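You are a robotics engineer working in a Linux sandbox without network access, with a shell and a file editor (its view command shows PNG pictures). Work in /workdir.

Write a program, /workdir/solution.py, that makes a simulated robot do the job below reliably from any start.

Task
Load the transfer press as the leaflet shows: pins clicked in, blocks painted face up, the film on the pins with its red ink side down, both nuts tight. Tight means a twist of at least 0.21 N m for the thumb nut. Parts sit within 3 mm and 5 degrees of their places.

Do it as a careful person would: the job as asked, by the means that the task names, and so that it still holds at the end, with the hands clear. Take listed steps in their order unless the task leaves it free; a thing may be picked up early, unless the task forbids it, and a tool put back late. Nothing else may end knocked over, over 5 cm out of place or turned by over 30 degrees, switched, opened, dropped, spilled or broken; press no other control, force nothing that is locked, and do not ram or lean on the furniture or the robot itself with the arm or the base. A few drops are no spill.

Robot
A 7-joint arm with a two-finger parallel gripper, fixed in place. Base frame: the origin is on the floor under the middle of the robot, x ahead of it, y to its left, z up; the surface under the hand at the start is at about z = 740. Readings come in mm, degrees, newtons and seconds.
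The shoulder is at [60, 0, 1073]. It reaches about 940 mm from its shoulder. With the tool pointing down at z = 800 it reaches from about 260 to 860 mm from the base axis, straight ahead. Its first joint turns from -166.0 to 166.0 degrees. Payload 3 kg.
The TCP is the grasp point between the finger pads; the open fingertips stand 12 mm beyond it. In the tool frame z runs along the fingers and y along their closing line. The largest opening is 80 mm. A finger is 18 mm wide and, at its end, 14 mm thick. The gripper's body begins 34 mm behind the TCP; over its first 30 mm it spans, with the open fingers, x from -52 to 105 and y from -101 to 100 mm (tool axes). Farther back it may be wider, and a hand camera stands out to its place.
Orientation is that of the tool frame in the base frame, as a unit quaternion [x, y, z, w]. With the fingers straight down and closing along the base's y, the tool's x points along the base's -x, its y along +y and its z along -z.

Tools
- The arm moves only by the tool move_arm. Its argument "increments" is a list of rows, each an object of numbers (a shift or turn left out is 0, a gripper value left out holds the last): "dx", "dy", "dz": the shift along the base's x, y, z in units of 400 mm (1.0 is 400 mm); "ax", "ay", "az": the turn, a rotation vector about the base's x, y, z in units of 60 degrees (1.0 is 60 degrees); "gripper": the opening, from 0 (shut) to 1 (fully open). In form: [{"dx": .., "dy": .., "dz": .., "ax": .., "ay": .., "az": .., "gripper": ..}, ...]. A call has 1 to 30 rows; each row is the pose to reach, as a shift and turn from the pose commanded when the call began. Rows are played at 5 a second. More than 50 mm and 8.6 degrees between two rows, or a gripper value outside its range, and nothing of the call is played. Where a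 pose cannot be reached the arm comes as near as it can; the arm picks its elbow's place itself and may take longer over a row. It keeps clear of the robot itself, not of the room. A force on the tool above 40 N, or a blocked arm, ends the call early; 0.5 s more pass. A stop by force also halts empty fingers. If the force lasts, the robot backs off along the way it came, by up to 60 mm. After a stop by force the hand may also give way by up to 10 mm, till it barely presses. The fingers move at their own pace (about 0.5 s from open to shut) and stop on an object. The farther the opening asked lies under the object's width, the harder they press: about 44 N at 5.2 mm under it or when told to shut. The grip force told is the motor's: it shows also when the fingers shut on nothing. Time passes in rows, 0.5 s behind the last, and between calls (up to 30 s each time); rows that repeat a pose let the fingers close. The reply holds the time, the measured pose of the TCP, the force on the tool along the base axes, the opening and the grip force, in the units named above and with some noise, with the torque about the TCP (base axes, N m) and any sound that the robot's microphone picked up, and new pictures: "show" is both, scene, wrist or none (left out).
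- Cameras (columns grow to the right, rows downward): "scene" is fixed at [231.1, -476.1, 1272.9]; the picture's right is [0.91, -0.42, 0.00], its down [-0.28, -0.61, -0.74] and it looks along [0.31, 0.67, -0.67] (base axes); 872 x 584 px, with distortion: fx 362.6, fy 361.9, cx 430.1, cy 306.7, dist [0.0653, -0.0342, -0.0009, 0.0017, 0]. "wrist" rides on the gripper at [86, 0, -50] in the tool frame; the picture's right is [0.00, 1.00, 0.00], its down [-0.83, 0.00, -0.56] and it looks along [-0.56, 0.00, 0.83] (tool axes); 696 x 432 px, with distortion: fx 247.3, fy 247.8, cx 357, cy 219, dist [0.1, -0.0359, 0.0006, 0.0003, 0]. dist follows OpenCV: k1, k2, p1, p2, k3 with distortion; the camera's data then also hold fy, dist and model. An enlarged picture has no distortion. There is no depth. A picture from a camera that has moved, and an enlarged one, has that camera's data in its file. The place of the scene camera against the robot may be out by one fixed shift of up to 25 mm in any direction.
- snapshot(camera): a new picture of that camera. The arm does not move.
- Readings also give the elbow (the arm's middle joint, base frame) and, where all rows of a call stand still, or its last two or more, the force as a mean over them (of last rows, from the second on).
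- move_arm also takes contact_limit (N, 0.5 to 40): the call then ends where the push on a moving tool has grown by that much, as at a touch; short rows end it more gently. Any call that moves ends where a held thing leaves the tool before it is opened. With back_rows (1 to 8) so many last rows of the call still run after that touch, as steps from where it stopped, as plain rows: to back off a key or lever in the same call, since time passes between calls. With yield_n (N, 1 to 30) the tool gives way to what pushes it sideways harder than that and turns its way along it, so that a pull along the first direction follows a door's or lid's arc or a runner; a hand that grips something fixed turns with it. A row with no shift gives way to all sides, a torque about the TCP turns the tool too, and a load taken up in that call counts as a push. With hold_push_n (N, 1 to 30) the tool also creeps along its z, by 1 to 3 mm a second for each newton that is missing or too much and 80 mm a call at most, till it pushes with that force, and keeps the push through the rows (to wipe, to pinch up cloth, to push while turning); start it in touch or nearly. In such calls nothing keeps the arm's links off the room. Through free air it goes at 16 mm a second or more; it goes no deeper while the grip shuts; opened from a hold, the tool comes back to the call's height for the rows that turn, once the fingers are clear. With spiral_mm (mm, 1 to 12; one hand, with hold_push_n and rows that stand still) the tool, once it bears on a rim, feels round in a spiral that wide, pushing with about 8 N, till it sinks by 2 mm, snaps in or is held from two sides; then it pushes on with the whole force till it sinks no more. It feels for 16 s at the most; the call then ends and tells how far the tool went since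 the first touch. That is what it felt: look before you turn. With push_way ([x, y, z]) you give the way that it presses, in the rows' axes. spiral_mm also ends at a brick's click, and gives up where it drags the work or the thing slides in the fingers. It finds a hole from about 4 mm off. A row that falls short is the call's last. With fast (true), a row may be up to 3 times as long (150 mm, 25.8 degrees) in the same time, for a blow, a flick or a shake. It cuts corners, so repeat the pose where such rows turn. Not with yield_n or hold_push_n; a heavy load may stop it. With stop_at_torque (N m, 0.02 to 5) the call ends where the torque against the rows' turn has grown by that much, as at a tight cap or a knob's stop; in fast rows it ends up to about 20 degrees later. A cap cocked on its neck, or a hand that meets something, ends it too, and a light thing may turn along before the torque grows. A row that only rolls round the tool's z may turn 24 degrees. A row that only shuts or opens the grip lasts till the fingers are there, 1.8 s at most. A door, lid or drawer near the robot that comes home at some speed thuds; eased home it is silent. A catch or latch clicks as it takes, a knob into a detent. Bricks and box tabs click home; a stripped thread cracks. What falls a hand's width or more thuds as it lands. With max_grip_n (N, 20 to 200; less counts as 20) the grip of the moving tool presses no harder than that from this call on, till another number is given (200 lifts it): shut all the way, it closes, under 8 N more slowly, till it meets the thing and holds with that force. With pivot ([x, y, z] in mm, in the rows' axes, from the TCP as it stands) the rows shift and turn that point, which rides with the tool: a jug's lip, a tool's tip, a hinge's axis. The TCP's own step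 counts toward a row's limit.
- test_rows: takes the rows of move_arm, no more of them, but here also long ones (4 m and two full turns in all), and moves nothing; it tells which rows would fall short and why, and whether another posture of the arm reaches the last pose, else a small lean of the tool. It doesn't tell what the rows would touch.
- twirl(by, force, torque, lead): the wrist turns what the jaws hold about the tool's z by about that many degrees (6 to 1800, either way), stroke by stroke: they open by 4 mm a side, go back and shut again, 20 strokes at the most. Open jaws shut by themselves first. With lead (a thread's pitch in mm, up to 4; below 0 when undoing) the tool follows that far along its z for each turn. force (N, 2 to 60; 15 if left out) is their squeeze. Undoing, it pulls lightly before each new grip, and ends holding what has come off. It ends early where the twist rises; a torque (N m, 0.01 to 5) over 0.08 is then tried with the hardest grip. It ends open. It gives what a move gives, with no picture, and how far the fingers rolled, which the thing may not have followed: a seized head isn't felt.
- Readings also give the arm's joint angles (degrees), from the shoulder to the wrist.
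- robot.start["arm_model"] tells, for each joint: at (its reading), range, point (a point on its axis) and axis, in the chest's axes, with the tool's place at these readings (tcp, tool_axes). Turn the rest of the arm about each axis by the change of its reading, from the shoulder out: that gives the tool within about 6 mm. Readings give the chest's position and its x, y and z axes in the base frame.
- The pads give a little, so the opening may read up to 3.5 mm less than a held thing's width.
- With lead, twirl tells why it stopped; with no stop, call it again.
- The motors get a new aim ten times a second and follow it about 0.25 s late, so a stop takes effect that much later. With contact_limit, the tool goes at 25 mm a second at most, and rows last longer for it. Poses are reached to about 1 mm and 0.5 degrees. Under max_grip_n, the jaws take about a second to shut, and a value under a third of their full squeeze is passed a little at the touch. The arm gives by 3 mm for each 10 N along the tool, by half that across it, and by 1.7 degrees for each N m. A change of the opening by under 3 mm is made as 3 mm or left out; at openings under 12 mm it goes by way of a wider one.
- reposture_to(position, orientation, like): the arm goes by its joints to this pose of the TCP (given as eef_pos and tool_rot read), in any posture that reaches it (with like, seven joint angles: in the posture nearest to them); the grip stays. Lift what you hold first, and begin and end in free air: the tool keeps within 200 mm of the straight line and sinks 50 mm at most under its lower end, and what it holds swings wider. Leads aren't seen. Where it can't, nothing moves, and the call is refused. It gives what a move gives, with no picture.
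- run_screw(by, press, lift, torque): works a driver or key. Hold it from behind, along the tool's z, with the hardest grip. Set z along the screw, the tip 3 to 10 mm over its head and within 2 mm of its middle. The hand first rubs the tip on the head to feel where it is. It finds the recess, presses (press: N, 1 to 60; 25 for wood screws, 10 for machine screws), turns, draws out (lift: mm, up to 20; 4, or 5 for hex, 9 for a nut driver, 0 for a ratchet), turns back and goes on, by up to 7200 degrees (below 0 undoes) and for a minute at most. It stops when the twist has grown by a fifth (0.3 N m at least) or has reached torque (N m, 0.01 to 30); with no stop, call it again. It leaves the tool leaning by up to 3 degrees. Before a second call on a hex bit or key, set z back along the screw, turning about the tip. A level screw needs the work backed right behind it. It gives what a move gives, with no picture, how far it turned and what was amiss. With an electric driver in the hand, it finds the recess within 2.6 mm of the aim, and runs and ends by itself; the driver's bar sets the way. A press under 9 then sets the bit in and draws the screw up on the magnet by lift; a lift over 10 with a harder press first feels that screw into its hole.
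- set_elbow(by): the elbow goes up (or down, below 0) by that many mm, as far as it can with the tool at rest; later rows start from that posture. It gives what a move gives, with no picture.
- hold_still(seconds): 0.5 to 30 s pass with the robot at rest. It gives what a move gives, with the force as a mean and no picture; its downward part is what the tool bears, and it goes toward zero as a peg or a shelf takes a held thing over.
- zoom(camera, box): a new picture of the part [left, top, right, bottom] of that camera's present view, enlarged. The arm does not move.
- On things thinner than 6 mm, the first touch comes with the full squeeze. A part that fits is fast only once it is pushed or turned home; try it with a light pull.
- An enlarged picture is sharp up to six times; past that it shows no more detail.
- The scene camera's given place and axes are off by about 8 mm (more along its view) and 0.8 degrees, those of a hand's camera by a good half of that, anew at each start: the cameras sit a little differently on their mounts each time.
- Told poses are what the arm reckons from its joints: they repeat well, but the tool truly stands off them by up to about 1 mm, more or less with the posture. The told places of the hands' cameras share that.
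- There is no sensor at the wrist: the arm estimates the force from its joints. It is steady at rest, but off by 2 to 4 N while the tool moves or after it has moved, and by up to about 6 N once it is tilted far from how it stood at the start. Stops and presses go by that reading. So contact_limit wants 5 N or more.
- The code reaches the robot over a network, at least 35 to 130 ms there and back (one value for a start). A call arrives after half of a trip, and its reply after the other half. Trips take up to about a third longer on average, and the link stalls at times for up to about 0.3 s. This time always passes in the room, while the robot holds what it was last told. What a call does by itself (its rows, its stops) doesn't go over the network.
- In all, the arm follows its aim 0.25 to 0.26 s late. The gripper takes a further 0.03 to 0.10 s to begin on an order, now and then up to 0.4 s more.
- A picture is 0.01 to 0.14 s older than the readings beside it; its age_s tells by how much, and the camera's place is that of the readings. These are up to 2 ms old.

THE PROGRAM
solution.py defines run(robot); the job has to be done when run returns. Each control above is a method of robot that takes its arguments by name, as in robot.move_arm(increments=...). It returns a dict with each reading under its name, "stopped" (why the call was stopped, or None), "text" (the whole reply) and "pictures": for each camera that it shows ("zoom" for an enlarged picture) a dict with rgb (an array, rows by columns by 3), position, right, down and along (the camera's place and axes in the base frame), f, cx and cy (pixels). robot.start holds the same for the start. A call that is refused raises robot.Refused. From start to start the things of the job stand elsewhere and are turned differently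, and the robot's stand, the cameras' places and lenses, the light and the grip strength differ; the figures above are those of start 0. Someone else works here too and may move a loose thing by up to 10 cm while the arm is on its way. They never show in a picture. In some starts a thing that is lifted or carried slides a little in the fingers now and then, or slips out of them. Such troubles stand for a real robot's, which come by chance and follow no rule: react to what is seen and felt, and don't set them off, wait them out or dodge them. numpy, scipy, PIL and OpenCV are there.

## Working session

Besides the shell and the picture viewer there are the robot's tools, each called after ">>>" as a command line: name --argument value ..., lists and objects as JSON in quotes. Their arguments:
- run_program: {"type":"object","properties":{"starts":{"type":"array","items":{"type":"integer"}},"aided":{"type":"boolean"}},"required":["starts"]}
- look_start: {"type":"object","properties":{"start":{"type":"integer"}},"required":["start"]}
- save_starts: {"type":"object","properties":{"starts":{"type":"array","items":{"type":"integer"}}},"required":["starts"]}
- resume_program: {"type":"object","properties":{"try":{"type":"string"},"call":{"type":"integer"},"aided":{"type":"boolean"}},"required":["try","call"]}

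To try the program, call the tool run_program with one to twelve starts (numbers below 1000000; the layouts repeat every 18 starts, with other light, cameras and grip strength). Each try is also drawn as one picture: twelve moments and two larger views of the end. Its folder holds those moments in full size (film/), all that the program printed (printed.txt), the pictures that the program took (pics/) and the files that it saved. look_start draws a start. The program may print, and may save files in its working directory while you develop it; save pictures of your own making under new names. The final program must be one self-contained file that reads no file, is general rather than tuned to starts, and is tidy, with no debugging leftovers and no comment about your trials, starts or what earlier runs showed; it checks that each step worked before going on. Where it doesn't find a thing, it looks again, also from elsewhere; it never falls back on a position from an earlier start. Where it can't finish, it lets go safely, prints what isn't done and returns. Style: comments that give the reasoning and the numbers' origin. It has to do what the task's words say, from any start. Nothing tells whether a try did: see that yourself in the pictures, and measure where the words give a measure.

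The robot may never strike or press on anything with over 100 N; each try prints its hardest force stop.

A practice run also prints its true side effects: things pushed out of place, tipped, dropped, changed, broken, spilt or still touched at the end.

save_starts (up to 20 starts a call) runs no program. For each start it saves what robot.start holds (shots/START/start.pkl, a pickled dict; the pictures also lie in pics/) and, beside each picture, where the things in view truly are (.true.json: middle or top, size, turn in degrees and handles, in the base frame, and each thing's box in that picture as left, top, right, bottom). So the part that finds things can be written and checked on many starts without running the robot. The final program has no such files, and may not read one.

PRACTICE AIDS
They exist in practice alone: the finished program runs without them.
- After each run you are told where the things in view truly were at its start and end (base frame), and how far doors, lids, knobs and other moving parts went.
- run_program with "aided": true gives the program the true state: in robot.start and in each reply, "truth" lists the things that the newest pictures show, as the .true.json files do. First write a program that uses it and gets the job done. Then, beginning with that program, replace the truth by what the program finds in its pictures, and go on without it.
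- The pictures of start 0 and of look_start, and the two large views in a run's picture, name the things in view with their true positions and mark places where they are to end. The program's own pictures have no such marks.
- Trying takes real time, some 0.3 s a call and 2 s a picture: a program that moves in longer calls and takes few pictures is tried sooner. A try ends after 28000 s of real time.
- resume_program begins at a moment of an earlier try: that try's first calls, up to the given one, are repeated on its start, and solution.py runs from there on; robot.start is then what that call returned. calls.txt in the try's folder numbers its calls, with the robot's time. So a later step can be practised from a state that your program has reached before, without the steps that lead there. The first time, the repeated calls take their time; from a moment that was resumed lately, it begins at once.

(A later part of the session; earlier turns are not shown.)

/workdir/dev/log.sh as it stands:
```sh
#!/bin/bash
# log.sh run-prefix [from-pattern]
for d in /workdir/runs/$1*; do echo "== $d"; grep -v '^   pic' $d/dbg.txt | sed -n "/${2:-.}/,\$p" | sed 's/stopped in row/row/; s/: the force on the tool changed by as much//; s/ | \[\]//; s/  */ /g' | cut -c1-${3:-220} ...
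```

>>> run_program --starts '[37,38,41,46,50,39]'

```text
start 37: the program ran to its end; ended at 798 s after 493 calls; force stops 0; side effects: none; picture: runs/026_start37/film.png
truly, at the start (base frame, mm): white painting block middle [502.0, 427.0, 749.0], turned -14.0 degrees; yellow painting block middle [397.0, 460.0, 749.0], turned -5.0 degrees; blue painting block middle [222.0, 405.0, 749.0], turned -3.0 degrees; pressure collar middle [16.0, 463.0, 761.0], turned -140.0 degrees; pressure collar middle [62.0, 438.0, 761.0], turned 163.0 degrees; mounted film middle [48.0, 603.0, 823.0], turned 0.0 degrees; press platen middle [622.0, 666.0, 761.0], turned 74.0 degrees; register pin middle [-48.0, 418.0, 747.0], turned 15.0 degrees; thumb nut middle [171.0, 483.0, 748.0], turned -68.0 degrees; register pin middle [-63.0, 489.0, 747.0], turned -124.0 degrees; thumb nut middle [294.0, 426.0, 748.0], turned 154.0 degrees; fittings board middle [72.0, 478.0, 748.0], turned 0.0 degrees; transfer press middle [320.0, 584.0, 789.0], turned 0.0 degrees
truly, at the end (base frame, mm): pressure collar middle [202.0, 573.0, 823.0], turned 79.0 degrees; pressure collar middle [439.0, 573.0, 823.0], turned 50.0 degrees; mounted film middle [322.0, 568.0, 799.0], turned 1.0 degrees; press platen middle [320.0, 573.0, 821.0], turned 0.0 degrees; register pin middle [270.0, 628.0, 788.0], turned -98.0 degrees; thumb nut middle [439.0, 573.0, 843.0], turned 68.0 degrees; register pin middle [370.0, 628.0, 788.0], turned -91.0 degrees; thumb nut middle [201.0, 573.0, 843.0], turned 32.0 degrees; transfer press middle [320.0, 584.0, 789.0], turned 0.0 degrees; leaflet middle [320.0, 752.0, 873.0], turned 0.0 degrees; film holder middle [48.0, 600.0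, 756.0], turned 0.0 degrees; fittings board middle [72.0, 478.0, 748.0], turned 0.0 degrees
truly, parts that move: brown mailer left inner wall turns from 90 (shut) to 0 (open) degrees: -0 at the start, -0 to -0 on the way, -0 at the end; brown mailer left wall top turns from 90 (shut) to 0 (open) degrees: -0 at the start, -0 to -0 on the way, -0 at the end; brown mailer left outer wall turns from 90 (shut) to 0 (open) degrees: -0 at the start, -0 to -0 on the way, -0 at the end; brown mailer left back ear turns from 90 (shut) to 0 (open) degrees: 0 at the start, 0 to 0 on the way, 0 at the end; brown mailer left front ear turns from 90 (shut) to 0 (open) degrees: -0 at the start, -0 to -0 on the way, -0 at the end; brown mailer left lid wing turns from 90 (shut) to 0 (open) degrees: 0 at the start, 0 to 0 on the way, 0 at the end
Stopped: the rows must be a list of 1 to 30 entries. Not done: run down the first nut, run down the second nut, tighten the first nut, tighten the second nut.

start 38: the program ran to its end; ended at 1137 s after 644 calls; force stops 0; side effects: none; picture: runs/026_start38/film.png
truly, at the start (base frame, mm): white painting block middle [596.0, 114.0, 749.0], turned -43.0 degrees; yellow painting block middle [633.0, 17.0, 749.0], turned -133.0 degrees; blue painting block middle [529.0, 183.0, 749.0], turned -42.0 degrees; pressure collar middle [542.0, 98.0, 752.0], turned 109.0 degrees; pressure collar middle [370.0, 330.0, 761.0], turned -79.0 degrees; mounted film middle [499.0, 413.0, 823.0], turned -45.0 degrees; press platen middle [919.0, 62.0, 761.0], turned 42.0 degrees; register pin middle [513.0, 250.0, 747.0], turned 48.0 degrees; thumb nut middle [276.0, 373.0, 748.0], turned -129.0 degrees; register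 pin middle [455.0, 197.0, 747.0], turned 120.0 degrees; thumb nut middle [534.0, 496.0, 748.0], turned -122.0 degrees; fittings board middle [415.0, 331.0, 748.0], turned -44.0 degrees; film holder middle [497.0, 411.0, 756.0], turned -45.0 degrees
truly, at the end (base frame, mm): pressure collar middle [750.0, 131.0, 823.0], turned -65.0 degrees; pressure collar middle [582.0, 299.0, 823.0], turned 147.0 degrees; mounted film middle [664.0, 209.0, 799.0], turned -44.0 degrees; press platen middle [667.0, 214.0, 821.0], turned -45.0 degrees; register pin middle [670.0, 288.0, 789.0], turned -144.0 degrees; thumb nut middle [751.0, 130.0, 843.0], turned 40.0 degrees; register pin middle [741.0, 218.0, 788.0], turned -134.0 degrees; thumb nut middle [582.0, 298.0, 842.0], turned 144.0 degrees; transfer press middle [674.0, 222.0, 789.0], turned -45.0 degrees; leaflet middle [793.0, 341.0, 873.0], turned -45.0 degrees; film holder middle [497.0, 411.0, 756.0], turned -45.0 degrees; fittings board middle [415.0, 331.0, 748.0], turned -44.0 degrees
truly, parts that move: brown mailer left inner wall turns from 90 (shut) to 0 (open) degrees: -0 at the start, -0 to -0 on the way, -0 at the end; brown mailer left wall top turns from 90 (shut) to 0 (open) degrees: -0 at the start, -0 to -0 on the way, -0 at the end; brown mailer left outer wall turns from 90 (shut) to 0 (open) degrees: -0 at the start, -0 to -0 on the way, -0 at the end; brown mailer left back ear turns from 90 (shut) to 0 (open) degrees: 0 at the start, 0 to 0 on the way, 0 at the end; brown mailer left front ear turns from 90 (shut) to 0 (open) degrees: -0 at the start, -0 to -0 on the way, -0 at the end; brown mailer left lid wing turns from 90 (shut) to 0 (open) degrees: 0 at the start, 0 to 0 on the way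, 0 at the end
Trouble with the white block: the white block is no longer where it was.
Stopped: the rows must be a list of 1 to 30 entries. Not done: run down the first nut, run down the second nut, tighten the first nut, tighten the second nut.

start 41: the program ran to its end; ended at 941 s after 549 calls; force stops 0; side effects: none; picture: runs/026_start41/film.png
truly, at the start (base frame, mm): white painting block middle [547.0, 83.0, 749.0], turned -23.0 degrees; yellow painting block middle [612.0, -24.0, 749.0], turned -102.0 degrees; blue painting block middle [478.0, 150.0, 749.0], turned -57.0 degrees; pressure collar middle [380.0, 348.0, 761.0], turned 147.0 degrees; pressure collar middle [331.0, 385.0, 761.0], turned -91.0 degrees; mounted film middle [434.0, 417.0, 823.0], turned -45.0 degrees; press platen middle [825.0, 21.0, 761.0], turned -141.0 degrees; register pin middle [231.0, 370.0, 747.0], turned 72.0 degrees; thumb nut middle [596.0, 78.0, 748.0], turned 108.0 degrees; register pin middle [425.0, 220.0, 747.0], turned 53.0 degrees; thumb nut middle [266.0, 427.0, 748.0], turned 102.0 degrees; fittings board middle [363.0, 317.0, 748.0], turned -48.0 degrees; film holder middle [433.0, 415.0, 756.0], turned -45.0 degrees; transfer press middle [604.0, 222.0, 789.0], turned -45.0 degrees; leaflet middle [722.0, 341.0, 873.0], turned -45.0 degrees
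truly, at the end (base frame, mm): pressure collar middle [512.0, 298.0, 823.0], turned 11.0 degrees; pressure collar middle [680.0, 130.0, 823.0], turned 123.0 degrees; mounted film middle [593.0, 210.0, 799.0], turned -45.0 degrees; press platen middle [595.0, 215.0, 821.0], turned 135.0 degrees; register pin middle [670.0, 218.0, 788.0], turned -136.0 degrees; thumb nut middle [512.0, 299.0, 842.0], turned 98.0 degrees; register pin middle [600.0, 289.0, 789.0], turned -122.0 degrees; thumb nut middle [680.0, 130.0, 843.0], turned -91.0 degrees; transfer press middle [604.0, 222.0, 789.0], turned -45.0 degrees; leaflet middle [722.0, 341.0, 873.0], turned -45.0 degrees; film holder middle [432.0, 415.0, 756.0], turned -45.0 degrees; fittings board middle [363.0, 317.0, 748.0], turned -48.0 degrees
truly, parts that move: brown mailer left inner wall turns from 90 (shut) to 0 (open) degrees: -0 at the start, -0 to -0 on the way, -0 at the end; brown mailer left wall top turns from 90 (shut) to 0 (open) degrees: -0 at the start, -0 to -0 on the way, -0 at the end; brown mailer left outer wall turns from 90 (shut) to 0 (open) degrees: -0 at the start, -0 to -0 on the way, -0 at the end; brown mailer left back ear turns from 90 (shut) to 0 (open) degrees: 0 at the start, 0 to 0 on the way, 0 at the end; brown mailer left lid wing turns from 90 (shut) to 0 (open) degrees: 0 at the start, 0 to 0 on the way, 0 at the end; brown mailer left front ear turns from 90 (shut) to 0 (open) degrees: -0 at the start, -0 to -0 on the way, -0 at the end
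Stopped: the rows must be a list of 1 to 30 entries. Not done: run down the first nut, run down the second nut, tighten the first nut, tighten the second nut.

start 46: the program ran to its end; ended at 831 s after 517 calls; force stops 0; side effects: none; picture: runs/026_start46/film.png
truly, at the start (base frame, mm): white painting block middle [516.0, 200.0, 749.0], turned -51.0 degrees; yellow painting block middle [626.0, 104.0, 749.0], turned -107.0 degrees; blue painting block middle [439.0, 281.0, 749.0], turned 51.0 degrees; pressure collar middle [307.0, 491.0, 745.0], turned 169.0 degrees; pressure collar middle [460.0, 577.0, 745.0], turned 122.0 degrees; mounted film middle [424.0, 489.0, 823.0], turned -40.0 degrees; press platen middle [805.0, 56.0, 761.0], turned 43.0 degrees; register pin middle [487.0, 135.0, 747.0], turned 75.0 degrees; thumb nut middle [312.0, 326.0, 752.0], turned 25.0 degrees; register pin middle [399.0, 216.0, 747.0], turned -26.0 degrees; thumb nut middle [566.0, 167.0, 748.0], turned -171.0 degrees; fittings board middle [349.0, 391.0, 748.0], turned -45.0 degrees; film holder middle [422.0, 487.0, 756.0], turned -40.0 degrees
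truly, at the end (base frame, mm): pressure collar middle [511.0, 369.0, 823.0], turned -15.0 degrees; pressure collar middle [680.0, 201.0, 823.0], turned -32.0 degrees; mounted film middle [594.0, 280.0, 799.0], turned -44.0 degrees; press platen middle [595.0, 285.0, 821.0], turned -45.0 degrees; register pin middle [670.0, 289.0, 789.0], turned -123.0 degrees; thumb nut middle [680.0, 201.0, 843.0], turned 0.0 degrees; register pin middle [599.0, 359.0, 789.0], turned -111.0 degrees; thumb nut middle [512.0, 369.0, 842.0], turned -167.0 degrees; transfer press middle [604.0, 293.0, 789.0], turned -45.0 degrees; leaflet middle [722.0, 411.0, 873.0], turned -45.0 degrees; film holder middle [423.0, 487.0, 756.0], turned -39.0 degrees; fittings board middle [349.0, 391.0, 748.0], turned -45.0 degrees
truly, parts that move: brown mailer left inner wall turns from 90 (shut) to 0 (open) degrees: -0 at the start, -0 to -0 on the way, -0 at the end; brown mailer left wall top turns from 90 (shut) to 0 (open) degrees: -0 at the start, -0 to -0 on the way, -0 at the end; brown mailer left outer wall turns from 90 (shut) to 0 (open) degrees: -0 at the start, -0 to -0 on the way, -0 at the end; brown mailer left back ear turns from 90 (shut) to 0 (open) degrees: 0 at the start, 0 to 0 on the way, 0 at the end; brown mailer left lid wing turns from 90 (shut) to 0 (open) degrees: 0 at the start, 0 to 0 on the way, 0 at the end; brown mailer left front ear turns from 90 (shut) to 0 (open) degrees: -0 at the start, -0 to -0 on the way, -0 at the end
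Stopped: the rows must be a list of 1 to 30 entries. Not done: run down the first nut, run down the second nut, tighten the first nut, tighten the second nut.

start 50: the program ran to its end; ended at 930 s after 527 calls; force stops 4, the hardest at 51 N; side effects: none; picture: runs/026_start50/film.png
truly, at the start (base frame, mm): white painting block middle [338.0, 600.0, 749.0], turned 6.0 degrees; yellow painting block middle [480.0, 604.0, 749.0], turned -161.0 degrees; blue painting block middle [217.0, 559.0, 749.0], turned -170.0 degrees; pressure collar middle [200.0, 640.0, 745.0], turned 145.0 degrees; pressure collar middle [130.0, 557.0, 745.0], turned -30.0 degrees; mounted film middle [48.0, 753.0, 823.0], turned 0.0 degrees; press platen middle [616.0, 682.0, 761.0], turned 77.0 degrees; register pin middle [-68.0, 666.0, 747.0], turned 101.0 degrees; thumb nut middle [299.0, 583.0, 748.0], turned -72.0 degrees; register pin middle [85.0, 535.0, 747.0], turned 135.0 degrees; thumb nut middle [39.0, 664.0, 764.0], turned -118.0 degrees; fittings board middle [67.0, 634.0, 748.0], turned -3.0 degrees
truly, at the end (base frame, mm): pressure collar middle [202.0, 723.0, 827.0], turned -86.0 degrees; pressure collar middle [440.0, 723.0, 827.0], turned 61.0 degrees; mounted film middle [326.0, 729.0, 803.0], turned 4.0 degrees; press platen middle [320.0, 722.0, 825.0], turned 0.0 degrees; register pin middle [370.0, 778.0, 788.0], turned -73.0 degrees; thumb nut middle [232.0, 642.0, 748.0], turned -72.0 degrees; thumb nut middle [39.0, 664.0, 764.0], turned -118.0 degrees; transfer press middle [320.0, 734.0, 789.0], turned 0.0 degrees; fittings board middle [67.0, 634.0, 748.0], turned -3.0 degrees; leaflet middle [320.0, 902.0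, 873.0], turned 0.0 degrees; film holder middle [48.0, 750.0, 756.0], turned 0.0 degrees
truly, parts that move: brown mailer left inner wall turns from 90 (shut) to 0 (open) degrees: -0 at the start, -0 to -0 on the way, -0 at the end; brown mailer left wall top turns from 90 (shut) to 0 (open) degrees: -0 at the start, -0 to -0 on the way, -0 at the end; brown mailer left outer wall turns from 90 (shut) to 0 (open) degrees: -0 at the start, -0 to -0 on the way, -0 at the end; brown mailer left front ear turns from 90 (shut) to 0 (open) degrees: -0 at the start, -0 to -0 on the way, -0 at the end; brown mailer left back ear turns from 90 (shut) to 0 (open) degrees: 0 at the start, 0 to 0 on the way, 0 at the end
Trouble with the first nut: the first nut is no longer where it was.
Trouble with the first nut: a move ended early (stopped in row 2: the force on the tool passed its limit at 51 N (the readings are from after the stop); the commanded pose is now the measured one).
Trouble with the first nut: a move ended early (stopped in row 2: the force on the tool passed its limit at 47 N (the readings are from after the stop); the commanded pose is now the measured one).
Trouble with the first nut: a move ended early (stopped in row 9: the force on the tool passed its limit at 40 N (the readings are from after the stop); the commanded pose is now the measured one).
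Trouble with the first nut: a move ended early (stopped in row 2: the force on the tool passed its limit at 44 N (the readings are from after the stop); the commanded pose is now the measured one).
Stopped: a move ended early (stopped in row 2: the force on the tool passed its limit at 44 N (the readings are from after the stop); the commanded pose is now the measured one). Not done: load the first nut, load the second nut, run down the first nut, run down the second nut, tighten the first nut, tighten the second nut.

start 39: the program ran to its end; ended at 2517 s after 1172 calls; force stops 0; side effects: none; picture: runs/026_start39/film.png
truly, at the start (base frame, mm): white painting block middle [547.0, 108.0, 749.0], turned -60.0 degrees; yellow painting block middle [630.0, -5.0, 749.0], turned 170.0 degrees; blue painting block middle [465.0, 187.0, 749.0], turned -55.0 degrees; pressure collar middle [381.0, 392.0, 745.0], turned 154.0 degrees; pressure collar middle [254.0, 418.0, 745.0], turned -36.0 degrees; mounted film middle [425.0, 427.0, 823.0], turned -45.0 degrees; press platen middle [874.0, 55.0, 761.0], turned 37.0 degrees; register pin middle [291.0, 274.0, 747.0], turned 111.0 degrees; thumb nut middle [385.0, 199.0, 748.0], turned 148.0 degrees; register pin middle [422.0, 257.0, 747.0], turned -156.0 degrees; thumb nut middle [495.0, 104.0, 752.0], turned -103.0 degrees
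truly, at the end (base frame, mm): white painting block middle [549.0, 261.0, 789.0], turned 135.0 degrees; yellow painting block middle [596.0, 215.0, 789.0], turned 135.0 degrees; blue painting block middle [642.0, 167.0, 789.0], turned -45.0 degrees; pressure collar middle [386.0, 396.0, 745.0], turned 153.0 degrees; pressure collar middle [254.0, 418.0, 745.0], turned -36.0 degrees; mounted film middle [603.0, 225.0, 805.0], turned -45.0 degrees; press platen middle [874.0, 56.0, 761.0], turned 37.0 degrees; register pin middle [670.0, 217.0, 788.0], turned -139.0 degrees; thumb nut middle [385.0, 199.0, 748.0], turned 148.0 degrees; register pin middle [600.0, 288.0, 789.0], turned -74.0 degrees; thumb nut middle [503.0, 109.0, 748.0], turned -110.0 degrees; film holder middle [422.0, 426.0, 756.0], turned -45.0 degrees; fittings board middle [353.0, 326.0, 748.0], turned -47.0 degrees; transfer press middle [604.0, 222.0, 789.0], turned -45.0 degrees; leaflet middle [722.0, 341.0, 873.0], turned -45.0 degrees
truly, parts that move: brown mailer left inner wall turns from 90 (shut) to 0 (open) degrees: -0 at the start, -0 to -0 on the way, -0 at the end; brown mailer left wall top turns from 90 (shut) to 0 (open) degrees: -0 at the start, -0 to -0 on the way, -0 at the end; brown mailer left outer wall turns from 90 (shut) to 0 (open) degrees: -0 at the start, -0 to -0 on the way, -0 at the end; brown mailer left back ear turns from 90 (shut) to 0 (open) degrees: 0 at the start, 0 to 0 on the way, 0 at the end; brown mailer left lid wing turns from 90 (shut) to 0 (open) degrees: 0 at the start, 0 to 0 on the way, 0 at the end; brown mailer left front ear turns from 90 (shut) to 0 (open) degrees: -0 at the start, -0 to -0 on the way, -0 at the end
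Trouble with the first pin: a move ended early (stopped in row 4: the held thing left the tool; the commanded pose is now the measured one).
Trouble with the film: the film does not sit in its place.
Trouble with the film: there is no way to take hold of the film.
Trouble with the film: there is no way to take hold of the film.
Trouble with the film: there is no way to take hold of the film.
Trouble with the film: there is no way to take hold of the film.
Stopped: there is no way to take hold of the film. Not done: load the film, load the platen, load the first collar, load the second collar, load the first nut, load the second nut, run down the first nut, run down the second nut, tighten the first nut, tighten the second nut.
```

```bash
cd /workdir; dev/log.sh 026_start50 "DONE load blue" 230 | grep -v CHECKPOINT | head -90
```

```text
== /workdir/runs/026_start50
DONE load blue block real 337
film 0.91 [-271.71 18.67 83.13 -0. 0. 1. -0.04]
holder 0.92 [-271.67 16.34 15.99 -0.01 0. 0. 1. ] 113.04 29.79
pick film [-271.71 18.67 83.13 -0. 0. 1. -0.04] tool [-231.72 21.24 146.08 178.65 -0.5 -0.04 -0.87] cost 0.0 open 22 
confirm film 0.93 -0.0 [0.01 0.02 0.01]
 lower t521 tcp [-231.7 21.06 146. ] F [1.2 0.8 1.2] w 21.8 g 0.0 stop 
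 grip t522 tcp [-231.6 21.06 146.1 ] F [1.2 0.7 1.2] w 1.3 g 43.7 stop 
 lift t524 tcp [-231.9 22.26 176.3 ] F [-0.1 0.3 0.4] w 1.3 g 42.2 stop 
film plan [ 0. -13.06 84.54 -0. -0. 0.31 0.95] [ 40. -72.98 104.01 -151.23 -0.5 0.82 -0.27]
 lower t537 tcp [ 40. -73.22 104.2 ] F [2.2 0.6 0.9] w 1.3 g 43.3 stop 
left 0.2
review 0.87 [-0.11 0.05 -0.02 -0.04]
verify film 0.98 [ 2.05 -0.2 0.18] 1.18
DONE load film real 363
inspect 1 0.92 ('PLATEN', array([295.75, -52.57, 21.03, 76.96, 0. , 0. , 1. ]))
pick platen [295.75 -52.57 21.03 76.96 0. 0. 1. ] tool [293.95 -60.37 36.65 76.96 0.14 0.6 -0.79] cost 20.67 open 31.0 
confirm platen 0.89 0.02 [ 0.51 0.31 -0.02]
 lower t577 tcp [294.51 -60.58 37. ] F [ 0.5 0.1 -0.1] w 31.2 g 0.0 stop 
 grip t578 tcp [294.31 -60.48 36.8 ] F [ 0.6 0.9 -0.1] w 20.0 g 43.1 stop 
 lift t580 tcp [294.91 -60.28 51.3 ] F [ 0.8 1.4 -2.2] w 20.0 g 43.8 stop 
held platen 0.88 1 [-0.23 -0.23 0.17] [ 0.62 0.03 -0.85]
press seen 0.43 [-0. -0.08 -0. ]
 lower t601 tcp [ -8.24 -10.67 96.4 ] F [ 0. -0.6 -2.5] w 20.0 g 43.2 stop row 12 
left 0.49
review 0.8 [ 0.11 -0.02 -0.01 0. ]
verify platen 0.88 [-0.32 0.46 -0. ] 0.06
DONE load platen real 385
inspect 1 0.81 ('COLLAR', array([-119.76, -94.04, 5.06, 1.44, 0. , 0. , 1. ]))
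pick first collar [-119.76 -94.04 5.06 1.44 0. 0. 1. ] tool [-119.76 -94.04 16.91 49.94 0.26 0.31 -0.91] cost 8.0 open 35.0 
confirm first collar 0.86 -0.0 [-0.25 0.06 0.03]
 lower t630 tcp [-120.92 -93.55 17.3 ] F [0.6 0. 0.9] w 34.8 g 0.0 stop 
 grip t632 tcp [-120.92 -93.55 17.4 ] F [0.5 0. 1. ] w 22.6 g 42.7 stop 
 lift t633 tcp [-120.52 -94.55 32.5 ] F [-1.1 0.2 0.8] w 22.6 g 43.0 stop 
held first collar 0.86 1 [0.01 2.57 0.01] [ 0.07 0.1 -0.2 ]
press seen 0.55 [-0. 0.26 -0.01]
 lower t656 tcp [-118.54 -10.56 95.4 ] F [0.7 1.2 2.4] w 22.6 g 42.9 stop row 22 
left 0.9
review 0.8 [-0.02 -0.08 -0.01 -0. ]
verify first collar 0.92 [-0.49 -0. 0. ] 0.0
DONE load first collar real 413
inspect 1 0.82 ('COLLAR', array([-189.88, -177.32, 5.07, -1.56, 0. , 0. , 1. ]))
pick second collar [-189.88 -177.32 5.07 -1.56 0. 0. 1. ] tool [-189.88 -177.32 15.73 -90.06 -0. -0.17 -0.98] cost 3.33 open 35.0 
confirm second collar 0.89 -0.0 [-0.01 -0.18 0.01]
 lower t686 tcp [-189.71 -177.28 15.8 ] F [0.2 0.3 0.4] w 34.6 g 0.1 stop 
 grip t687 tcp [-190.11 -177.28 15.7 ] F [0.4 0.5 1.3] w 22.9 g 43.1 stop 
 lift t689 tcp [-190.01 -177.58 30.3 ] F [-0.1 -0.4 0.6] w 22.9 g 43.1 stop 
held second collar 0.84 1 [ 0.05 -0.61 0.01] [-0.77 0.02 -0. ]
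press seen 0.51 [ 0.03 -0.2 0. ]
 lower t706 tcp [119.76 -10.5 93.3 ] F [ 0.7 -1.3 5.1] w 22.9 g 43.2 stop 
left -0.07
review 0.81 [ 0.06 -0.2 -0.02 0.01]
verify second collar 0.88 [ 0.62 0.53 -0.02] -0.0
DONE load second collar real 436
inspect 1 0.79 ('NUT', array([ -21.73, -151.02, 7.91, 1.45, 0. , 0. , 1. ]))
pick first nut [ -21.73 -151.02 7.91 1.45 0. 0. 1. ] tool [ -21.73 -151.02 14.21 -90.06 0. 0. -1. ] cost 0.0 open 42.2 
confirm first nut 0.08 0.0 [-1.35 0.09 0. ]
TROUBLE first nut the first nut is no longer where it was
inspect 1 0.0 ('NUT', array([ -34.64, -140.4 , 15.6 , -105.5 , -0.27, -0.96, 0. ]))
inspect 2 0.03 ('NUT', array([ -10.49, -153.32, 15.6 , -83.64, 0.11, -0.99, 0. ]))
lump [-77.2 -83.25 8. ] 0.86 NUT
inspect 1 0.63 ('NUT', array([-87.96, -91.85, 7.98, 2.94, 0. , 0. , 1. ]))
inspect 2 0.63 ('NUT', array([-87.96, -91.85, 7.98, 2.94, 0. , 0. , 1. ]))
inspect 3 0.74 ('NUT', array([-87.66, -91.68, 7.99, 1.44, 0. , 0. , 1. ]))
pick first nut [-87.66 -91.68 7.99 1.44 0. 0. 1. ] tool [-87.66 -95.68 17.12 89.94 0. 0.62 -0.79] cost 16.67 open 42.2 
TROUBLE first nut a move ended early (row 2: the force on the tool passed its limit at 51 N (the readings are from after the stop); the commanded pose is now the measured one)
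inspect 1 0.74 ('NUT', array([-87.79, -91.8 , 7.97, -0.06, 0. , 0. , 1. ]))
inspect 2 0.74 ('NUT', array([-87.79, -91.8 , 7.97, -0.06, 0. , 0. , 1. ]))
pick first nut [-87.79 -91.8 7.97 -0.06 0. 0. 1. ] tool [-87.8 -95.8 17.1 89.94 0. 0.62 -0.79] cost 16.67 open 42.2 
TROUBLE first nut a move ended early (row 2: the force on the tool passed its limit at 47 N (the readings are from after the stop); the commanded pose is now the measured one)
inspect 1 0.73 ('NUT', array([-88. , -91.64, 7.97, 1.44, 0. , 0. , 1. ]))
inspect 2 0.73 ('NUT', array([-88. , -91.64, 7.97, 1.44, 0. , 0. , 1. ]))
pick first nut [-88. -91.64 7.97 1.44 0. 0. 1. ] tool [-88.01 -95.64 17.1 89.94 0. 0.62 -0.79] cost 16.67 open 42.2 
TROUBLE first nut a move ended early (row 9: the force on the tool passed its limit at 40 N (the readings are from after the stop); the commanded pose is now the measured one)
inspect 1 0.73 ('NUT', array([-87.82, -91.83, 7.98, 4.44, 0. , 0. , 1. ]))
inspect 2 0.73 ('NUT', array([-87.82, -91.83, 7.98, 2.94, 0. , 0. , 1. ]))
pick first nut [-87.82 -91.83 7.98 2.94 0. 0. 1. ] tool [-87.82 -95.83 17.11 89.94 0. 0.62 -0.79] cost 16.67 open 42.2 
TROUBLE first nut a move ended early (row 2: the force on the tool passed its limit at 44 N (the readings are from after the stop); the commanded pose is now the measured one)
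```

```bash
cd /workdir && for s in 37 38 39 41 46 50; do echo "== $s"; grep -h "^verify\|spiral" runs/026_start$s/dbg.txt | sed 's/  */ /g; s/verify //' | cut -c1-70 | tr '\n' ';'; echo; grep -h "^left" runs/026_start$s/dbg.txt | tr -d 'left' | tr '\n' ' '; echo; done
```

```text
== 37
first pin 0.86 [ 0.23 0.32 -0.04] 0.0;second pin 0.86 [0.03 0.12 0.02] 0.0;white block 0.84 [ 0.87 -0.62 0.13] 0.02;yellow block 0.89 [-0.62 0.2 0.01] 0.02;blue block 0.66 [ 0.43 0.35 -0.14] 0.05;film 0.97 [ 2.01 -0.3 -0.06] 0.97;platen 0.85 [ 0.05 0.25 -0.07] 0.08;first collar 0.92 [ 0.33 0.17 -0.09] 0.0;second collar 0.91 [-0.07 -0.27 -0.06] -0.0;first nut 0.93 [-0.57 -0.03 -0.09] 0.0;second nut 0.93 [ 0.1 -0.1 -0.1] 0.0;
 7.68  -0.52  5.15  -0.45  0.13  -0.18  0.22  0.47  0.32  0.87  -0.63  -0.27  -0.32 
== 38
first pin 0.81 [-0.24 0.85 0.01] 0.0;second pin 0.85 [ 0.29 -0.22 0.03] 0.0;white block 0.67 [-0.03 0.21 0.03] -0.06;yellow block 0.8 [ 0.12 0.17 -0.04] -0.11; spiral t677 tcp [ 71.22 -10.68 66.4 ] F [-1.9 1.8 -1.3] w 69.3 g 32.7; spiral t708 tcp [ 70.65 -10.96 65.2 ] F [-11.5 -4.7 8.7] w 69.3 g 32.;blue block 0.8 [-0.4 0.61 -0.04] -0.36;film 0.98 [ 1.57 -0.12 0.1 ] 0.51;platen 0.88 [0.05 0.45 0.2 ] 0.28;first collar 0.92 [-1.08 0.28 -0.02] 0.0;second collar 0.92 [-0.23 0.39 -0.06] 0.0;first nut 0.93 [-1.18 0.12 -0.04] 0.0;second nut 0.94 [-0.65 -0.26 -0.1 ] 0.0;
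 7.69  0.89  7.55  0.05  0.22  0.49  1.67  1.67  2.63  1.03  0.08  0.39  0.39  0.04  0.03  -0.15 
== 39
first pin 0.82 [0.08 0.14 0.03] 0.0;second pin 0.83 [ 0.48 0.27 -0.03] 0.0;white block 0.65 [ 0.03 -0.5 0.1 ] -0.06;yellow block 0.89 [-0.64 0.7 -0. ] -0.02; spiral t2384 tcp [ 71.19 -11.42 60.4 ] F [ 0.7 -1.4 1.2] w 69.0 g 43.;blue block 0.8 [-0.33 -0.33 0.03] 0.23;film 0.12 [-1.53 -1.58 0. ] 0.02;
 7.75  0.95  6.02  -0.28  0.19  -0.12  4.27  -0.03  0.28 
== 41
first pin 0.74 [ 0.16 1.13 -0.03] 0.0;second pin 0.81 [0.41 0.1 0. ] 0.0;white block 0.7 [ 0.09 -0.69 0.11] 0.32;yellow block 0.73 [-0.96 -2.26 0.06] -0.03;blue block 0.58 [ 0.49 -0.37 0.01] -0.01;film 0.98 [ 1.25 -0.19 0.26] 0.56;platen 0.79 [-1.02 0.09 0.36] 0.02; spiral t719 tcp [-117.48 -10.98 91.3 ] F [-0.2 -3.1 1.9] w 23.1 g 32.;first collar 0.92 [-0.28 0.56 0.02] 0.0;second collar 0.87 [0.57 0.6 0. ] 0.0;first nut 0.9 [-0.86 -0.42 -0.04] 0.0;second nut 0.93 [-1.02 -0.07 -0.02] 0.0;
 6.76  -0.14  5.44  -0.26  0.18  0.33  0.04  -0.07  0.58  2.17  -0.13  0.6  0.86  0.41 
== 46
first pin 0.78 [ 0.05 0.84 -0. ] 0.0;second pin 0.82 [0.16 0.02 0. ] 0.0;white block 0.81 [ 0.32 -0.9 0.07] -0.17;yellow block 0.79 [-0.86 -0.77 0.08] -0.05;blue block 0.72 [-0.13 -0.65 -0.01] -0.11;film 0.98 [ 1.94 -0.18 0.18] 0.88;platen 0.84 [-0.94 -0.47 0.28] -0.33; spiral t648 tcp [-118.07 -10.92 91.5 ] F [1.7 0.9 1. ] w 23.2 g 21.3 ;first collar 0.92 [-0.79 -0.86 -0.04] 0.0;second collar 0.91 [-0.16 0.16 0.01] 0.0;first nut 0.93 [-1.11 -1.28 0.04] 0.0;second nut 0.93 [-0.53 0.4 -0.04] 0.0;
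 6.74  3.24  -1.26  5.4  -0.2  -0.3  0.6  0.44  -0.07  1.2  19.75  0.05  0.58  0.36  0.31 
== 50
first pin 0.78 [ 0.48 1.24 -0.02] 0.0;second pin 0.85 [ 0.08 -0. -0.03] 0.0;white block 0.87 [0.41 0.29 0.03] -0.11;yellow block 0.88 [-0.57 0.06 -0.02] -0.04;blue block 0.67 [-0.05 -0.6 -0.04] 0.04;film 0.98 [ 2.05 -0.2 0.18] 1.18;platen 0.88 [-0.32 0.46 -0. ] 0.06;first collar 0.92 [-0.49 -0. 0. ] 0.0;second collar 0.88 [ 0.62 0.53 -0.02] -0.0;
 5.67  -0.03  7.96  -0.24  -0.05  0.07  -0.01  0.2  0.49  0.9  -0.07 
```

```bash
cd /workdir && dev/log.sh 026_start39 "CHECKPOINT survey" 170 | grep -v "CHECKPOINT\|^lump\|^inspect" | head -70; grep -c "^inspect" runs/026_start39/dbg.txt; grep -c "^lump" runs/026_start39/dbg.txt; dev/log.sh 026_start39 "DONE load blue" 170 | head -14
```

```text
== /workdir/runs/026_start39
pick first pin [-152.2 -103.58 6.81 69.02 0.36 0.93 0. ] tool [-152.2 -103.58 16.18 -2.98 0.29 -0.02 -0.96] cost 27.67 open 50.74 rough
confirm first pin 0.86 0.01 [-0.63 -0.13 0.02]
 lower t989 tcp [-152.55 -104.49 16.3 ] F [ 1.1 -1.5 1.2] w 51.0 g 0.1 stop 
 grip t992 tcp [-152.55 -104.49 16.1 ] F [ 1.3 -1.4 0.9] w 36.5 g 43.8 stop 
 lift t994 tcp [-152.2 -104.99 31.2 ] F [ 0. -0.9 1.1] w 36.5 g 44.0 stop 
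put down first pin [ 270. -125. 7. 80. 0.17 0.98 0. ] tool [ 270. -125. 16.37 8. 0.29 0.04 -0.96] 29.34
 lower t1009 tcp [ 270.28 -124.8 16.3 ] F [ 0. -0.4 1.8] w 36.5 g 44.3 stop row 15 
pick first pin [ 269.37 -123.69 6.85 79.64 0.18 0.98 0. ] tool [ 269.37 -123.69 15.52 -100.36 -0.03 -0.17 -0.98] cost 3.33 open 25.0 
confirm first pin 0.75 -0.19 [0.02 0.57 0.02]
 lower t1068 tcp [ 269.15 -123.39 15.2 ] F [-0.3 -1.2 1.4] w 24.6 g 0.1 stop 
 grip t1069 tcp [ 269.15 -123.39 15.2 ] F [ 0.4 -0.7 0.2] w 12.7 g 44.5 stop 
 lift t1070 tcp [ 268.94 -123.32 30.5 ] F [ 0.9 -0.4 0.4] w 12.7 g 43.5 stop 
put down first pin [123. -47. 47. -50. 0.64 -0.77 0. ] tool [123. -47. 55.67 130. -0.11 0.13 -0.98] 34.13
TROUBLE first pin a move ended early (row 4: the held thing left the tool; the commanded pose is now the measured one)
pick first pin [ 283.98 -84.1 6.77 -125.84 -0.59 -0.81 0. ] tool [ 283.98 -84.1 14.07 -125.84 0. 0. -1. ] cost 0.0 open 25.0 
confirm first pin 0.85 0.04 [0.72 0.53 0.09]
 lower t1564 tcp [284.11 -83.31 14.1 ] F [1.5 0.3 0.5] w 25.1 g 0.1 stop 
 grip t1566 tcp [284.11 -83.31 14.2 ] F [1.4 0.4 0.6] w 12.6 g 43.8 stop 
 lift t1567 tcp [284.39 -83.59 29. ] F [ 1.3 -0.4 0.1] w 12.6 g 44.2 stop 
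put down first pin [123. -47. 47. -90. -0. -1. 0.] tool [123. -47. 54.3 -90. 0. 0. -1. ] 33.76
held first pin 0.88 1 [0. 0.14 0.46] [ 0.36 0.68 -0.21]
 lower t1586 tcp [123.41 -46.75 54.2 ] F [ 1.2 -1.2 0.3] w 12.5 g 44.2 stop row 16 
pick first pin [119.81 -46.77 46.83 -89.33 0.01 -1. 0. ] tool [119.94 -57.77 54.76 90.67 -0.01 0.91 -0.41] cost 22.0 open 25.0 
confirm first pin 0.83 -0.21 [ 0.64 -0.67 -0.03]
 lower t1640 tcp [121.07 -57.85 54.2 ] F [0.5 0.4 0.6] w 24.5 g 0.1 stop 
 grip t1641 tcp [121.14 -57.92 54.3 ] F [0.6 0.2 0.5] w 12.7 g 43.8 stop 
 lift t1643 tcp [120.64 -58.13 69.1 ] F [0.8 0.5 0. ] w 12.7 g 43.9 stop 
held first pin 0.8 1 [ 0. -0.21 -0. ] [-0.18 0.46 -0.41]
press seen 0.8 [0.3 0.14 0.12]
 lower t1662 tcp [-49.9 36.84 67.5 ] F [0.4 0. 0.7] w 12.7 g 43.9 stop row 12 
left 7.75
 push t1664 tcp [-49.83 36.91 60.7 ] F [-1.8 -2.6 7.6] w 12.7 g 44.0 stop | ['heard: snap']
left 0.95
review 0.79 [ 0.28 -0.23 0.07 -0. ]
verify first pin 0.82 [0.08 0.14 0.03] 0.0
DONE load first pin real 996
pick second pin [-257.31 -184.19 7.1 -25.03 0.91 -0.42 0. ] tool [-257.8 -188.16 16.48 -97.03 -0.04 -0.29 -0.96] cost 31.67 open 50.74 rough
confirm second pin 0.84 0.92 [-0.16 0.09 -0.02]
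 lower t1965 tcp [-257.84 -188.12 16.3 ] F [ 1.1 -1.1 -0.2] w 50.8 g 0.0 stop 
 grip t1969 tcp [-257.77 -188.2 16.3 ] F [ 0.9 -1.1 0. ] w 26.3 g 44.4 stop 
 lift t1970 tcp [-257.56 -188.69 30.8 ] F [ 0.2 -1.5 1.2] w 26.3 g 44.3 stop 
put down second pin [ 270. -125. 7. 80. 0.17 0.98 0. ] tool [ 273.96 -124.44 16.37 8. 0.29 0.04 -0.96] 34.87
 lower t1987 tcp [ 274.1 -124.66 15.9 ] F [-0.2 -0.7 0.9] w 26.3 g 44.3 stop row 16 
pick second pin [ 268.27 -127.49 6.74 67.99 0.37 0.93 0. ] tool [ 268.27 -127.49 15.41 -112.01 -0.07 -0.16 -0.98] cost 3.33 open 25.0 
confirm second pin 0.75 0.15 [0.55 0.79 0.02]
 lower t2048 tcp [ 268.02 -126.78 15.3 ] F [ 0.6 -0.4 1.1] w 25.3 g 0.0 stop 
 grip t2049 tcp [ 267.95 -126.85 15. ] F [ 0.5 -0.4 1. ] w 12.5 g 44.0 stop 
 lift t2050 tcp [ 267.45 -127.2 30. ] F [-0.4 0.1 0.8] w 12.5 g 43.4 stop 
put down second pin [123. -47. 47. -50. 0.64 -0.77 0. ] tool [123. -47. 55.67 130. -0.11 0.13 -0.98] 34.22
held second pin 0.83 1 [-0.05 0.69 0.31] [0.7 0.58 0.29]
 lower t2071 tcp [123.06 -47.1 56.2 ] F [0.4 0.2 1.6] w 12.6 g 44.4 stop row 16 
pick second pin [122.6 -46.25 46.9 -50.77 0.63 -0.77 0. ] tool [129.55 -54.77 54.83 129.23 -0.58 0.71 -0.41] cost 22.0 open 25.0 
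confirm second pin 0.79 1.35 [ 0.5 -0.52 -0.01]
 lower t2126 tcp [130.76 -54.25 54.5 ] F [1.2 0.1 0.9] w 24.6 g 0.0 stop 
 grip t2127 tcp [130.76 -54.25 54.4 ] F [1.3 0. 0.8] w 12.9 g 43.7 stop 
 lift t2129 tcp [130.69 -54.18 70.1 ] F [ 1.9 0.6 -1.1] w 12.9 g 43.9 stop 
held second pin 0.88 1 [ 0.2 -8.11 -0.07] [-0.88 0.59 0.62]
press seen 0.8 [0.26 0.12 0.25]
 lower t2149 tcp [51.64 36.89 67.5 ] F [ 1.7 0.2 -0.2] w 12.7 g 44.0 stop row 14 
left 6.02
 push t2151 tcp [51.5 37.17 61.2 ] F [-4.3 -1.1 11.5] w 12.7 g 43.7 stop | ['heard: snap']
left -0.28
review 0.78 [0.32 0.13 0.11 0. ]
verify second pin 0.83 [ 0.48 0.27 -0.03] 0.0
DONE load second pin real 1207
pick white block [ 40.26 -121.03 8.96 165.18 0. 0. 1. ] tool [ 45.09 -122.31 23.76 165.18 0. 0. -1. ] cost 11.0 open 80 
confirm white block 0.69 -0.03 [ 0.65 0.36 -0.1 ]
 lower t2189 tcp [ 44.93 -122.13 24. ] F [ 1.2 -0.1 0.4] w 79.9 g 0.0 stop 
 grip t2190 tcp [ 44.79 -121.99 23.9 ] F [ 1.5 -0.4 0.4] w 69.2 g 44.1 stop 
152
98
== /workdir/runs/026_start39
DONE load blue block real 1308
CHECKPOINT load_blueblock call 1095
film 0.9 [-271.81 17.99 83.02 0.03 -0. 1. -0.04]
holder 0.93 [-271.73 15.5 15.98 0.08 0. 0. 1. ] 103.75 29.77
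pick film [-271.81 17.99 83.02 0.03 -0. 1. -0.04] tool [-231.84 20.66 145.98 178.64 -0.5 -0.04 -0.87] cost 0.0 open 22 
confirm film 0.92 0.2 [ 1.1 -0.4 0.01]
 lower t2422 tcp [-230.91 21.07 145.7 ] F [0.8 0.1 0.5] w 22.3 g 0.0 stop 
 grip t2423 tcp [-231.12 20.86 145.7 ] F [0.1 0.4 0.6] w 1.4 g 44.5 stop 
 lift t2425 tcp [-230.98 21.57 175.2 ] F [ 2.4 -0.3 -0.5] w 0.8 g 44.7 stop 
film plan [ 0. -13.06 84.54 0. -0. 0.31 0.95] [ 40. -72.98 104.01 -151.23 -0.5 0.82 -0.27]
 lower t2438 tcp [ 39.69 -72.23 104.6 ] F [2.7 0.8 1.7] w 1.0 g 44.0 stop 
left 0.28
review 0.91 [-0.17 -0.12 -0.05 0.02]
```

View /workdir/runs/026_start39/film.png

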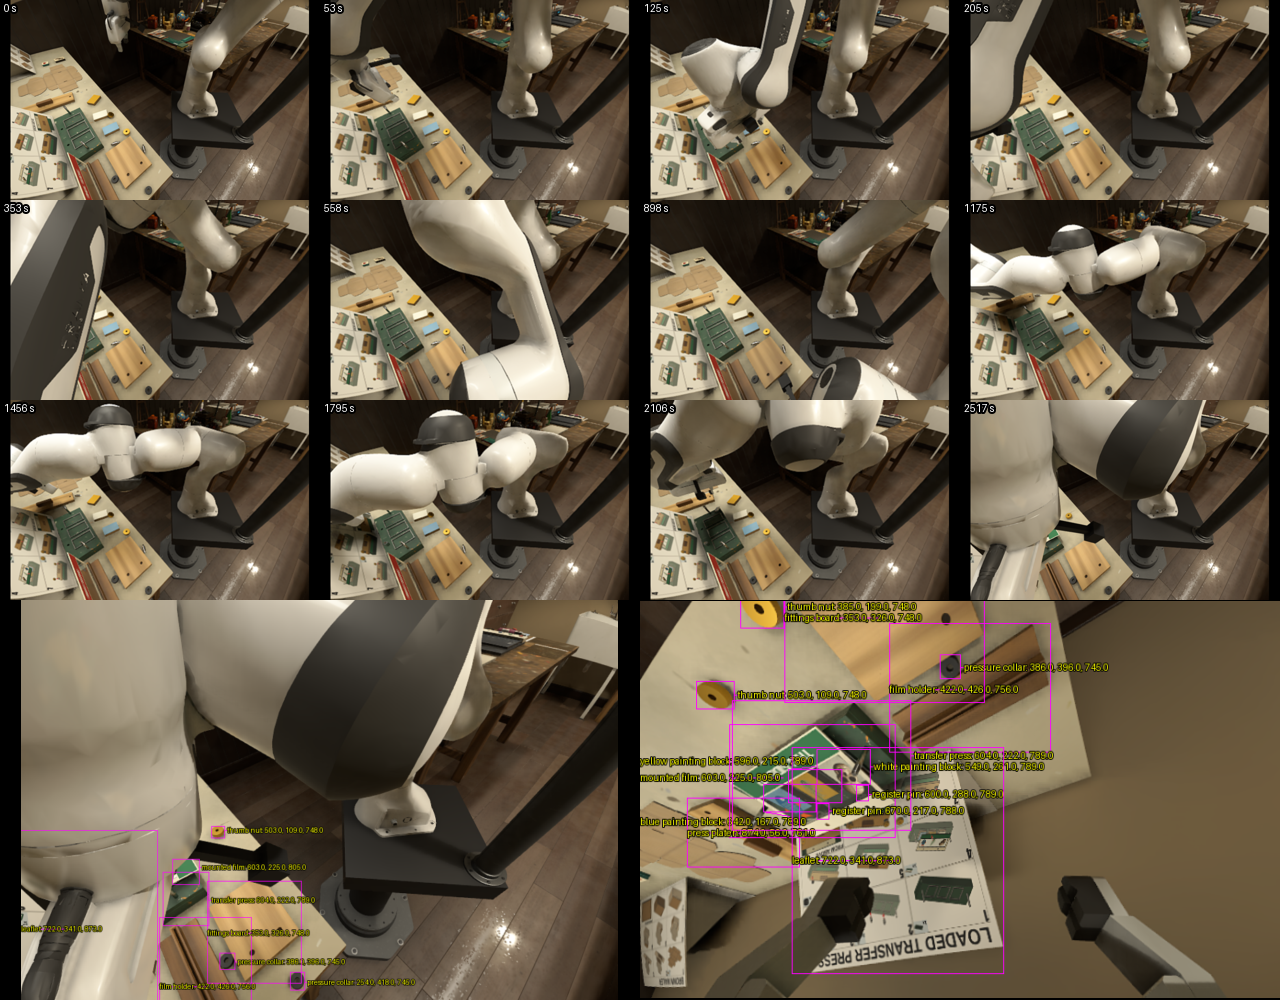

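```bash
cd /workdir && dev/log.sh 026_start39 . 130 | sed 's/array//; s/[(),]//g' | sed -n '4,75p'; for s in 37 38 41 46 50; do echo $s $(grep -c ^inspect runs/026_start$s/dbg.txt) $(grep "CHECKPOINT survey" runs/026_start$s/dbg.txt); done
```

```text
film 0.84 [-271.38 19.73 83.21 0.53 -0.01 1. -0.02]
holder 0.89 [-271.38 16.24 15.98 -0.07 0. 0. 1. ] 98.17 27.4
hues [-0.58 0.39 -0.01]
lump [-383.84 -107.6 8. ] 0.92 COLLAR
lump [-141.34 -169.36 8. ] 0.86 NUT
lump [ 4.99 -162.22 8. ] 0.88 NUT
lump [-160.94 -100.07 8. ] 0.6 COLLAR
lump [-252.07 -179.24 8. ] 0.45 COLLAR
lump [-276.99 -38.79 8. ] 0.9 COLLAR
lump [-132.37 55.77 8. ] 0 None
lump [-217.64 105.98 8. ] 0 None
lump [-160.94 -100.07 8. ] 0.76 PIN
inspect 1 0.72 'PIN' [-152.6  -103.23 7.  68.38 0.37 0.93 0. ]
inspect 2 0.53 'PIN' [-152.48 -103.32 6.96 67.69 0.38 0.93 0. ]
inspect 3 0.51 'PIN' [-152.51 -103.23 6.86 67.95 0.38 0.93 0. ]
lump [-252.07 -179.24 8. ] 0.58 PIN
inspect 1 0.42 'PIN' [-255.75 -180.59 7.  -25.53 0.9  -0.43 0. ]
inspect 2 0.54 'PIN' [-256.79 -184.91 6.97 -24.27 0.91 -0.41 0. ]
inspect 3 0.42 'PIN' [-256.95 -184.85 6.9  -24.36 0.91 -0.41 0. ]
lump [-143.72 -178.09 23.9 ] 0 None
inspect 1 0 None
inspect 2 0 None
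lump [-132.37 55.77 8. ] 0 None
inspect 1 0 None
inspect 2 0 None
lump [-217.64 105.98 8. ] 0 None
inspect 1 0 None
inspect 2 0 None
lump [-124.4 -162.31 8. ] 0 None
inspect 1 0 None
inspect 2 0 None
lump [-211.9 231.99 8. ] 0.28 PIN
inspect 1 0 None
inspect 2 0.0 'PIN' [-197.85 232.89 12.  -2.03 1.  -0.04 0. ]
lump [331.54 -93.4 8. ] 0.22 PIN
inspect 1 0.14 'PIN' [336.31 -94.69 7.  -37.05 0.8  -0.6  0. ]
inspect 2 0.1 'PIN' [327.11 -73.14 7.  -4.9  1.  -0.09 0. ]
lump [-394.49 -108.61 18. ] 0 None
inspect 1 0 None
inspect 2 0 None
lump [ 32.65 -11.67 48. ] 0.49 PIN
inspect 1 0.28 'PIN' [ 32.54 -27.08 46.99 88.23 0.03 1.  0. ]
inspect 2 0.27 'PIN' [ 32.88 -31.08 47.02 89.87 0.  1.  0. ]
lump [289.44 -54.3 25.5 ] 0.36 PIN
inspect 1 0.24 'PIN' [276.49 -50.33 24.5  171.67 -0.99 0.14 0. ]
inspect 2 0.14 'PIN' [276.48 -50.32 24.5  -8.27 0.99 -0.14 0. ]
lump [327.23 197.61 25.5 ] 0.26 PIN
inspect 1 0.25 'PIN' [335.49 200.86 24.5  169.57 -0.98 0.18 0. ]
inspect 2 0 None
hues []
lump [-252.21 -178.38 8. ] 0 None
lump [-144.08 -178.22 23.9 ] 0 None
lump [-140.73 -160.78 23.9 ] 0 None
lump [-131.86 55.79 8. ] 0 None
lump [-215.87 106.05 8. ] 0 None
lump [-46.77 -94.72 8. ] 0 None
lump [-125.07 -162.17 8. ] 0 None
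lump [-380.43 -104.67 8. ] 0 None
lump [-252.21 -178.38 8. ] 0.58 PIN
inspect 1 0.42 'PIN' [-255.77 -180.72 7.  -25.32 0.9  -0.43 0. ]
inspect 2 0.51 'PIN' [-256.98 -184.96 6.98 -24.26 0.91 -0.41 0. ]
inspect 3 0.4 'PIN' [-257.67 -184.65 6.99 -24.25 0.91 -0.41 0. ]
lump [-144.08 -178.22 23.9 ] 0 None
inspect 1 0 None
inspect 2 0 None
lump [-140.73 -160.78 23.9 ] 0 None
inspect 1 0 None
inspect 2 0 None
lump [-131.86 55.79 8. ] 0 None
inspect 1 0 None
inspect 2 0 None
lump [-215.87 106.05 8. ] 0 None
37 19 CHECKPOINT survey call 70
38 36 CHECKPOINT survey call 99
41 26 CHECKPOINT survey call 68
46 25 CHECKPOINT survey call 68
50 29 CHECKPOINT survey call 58
```

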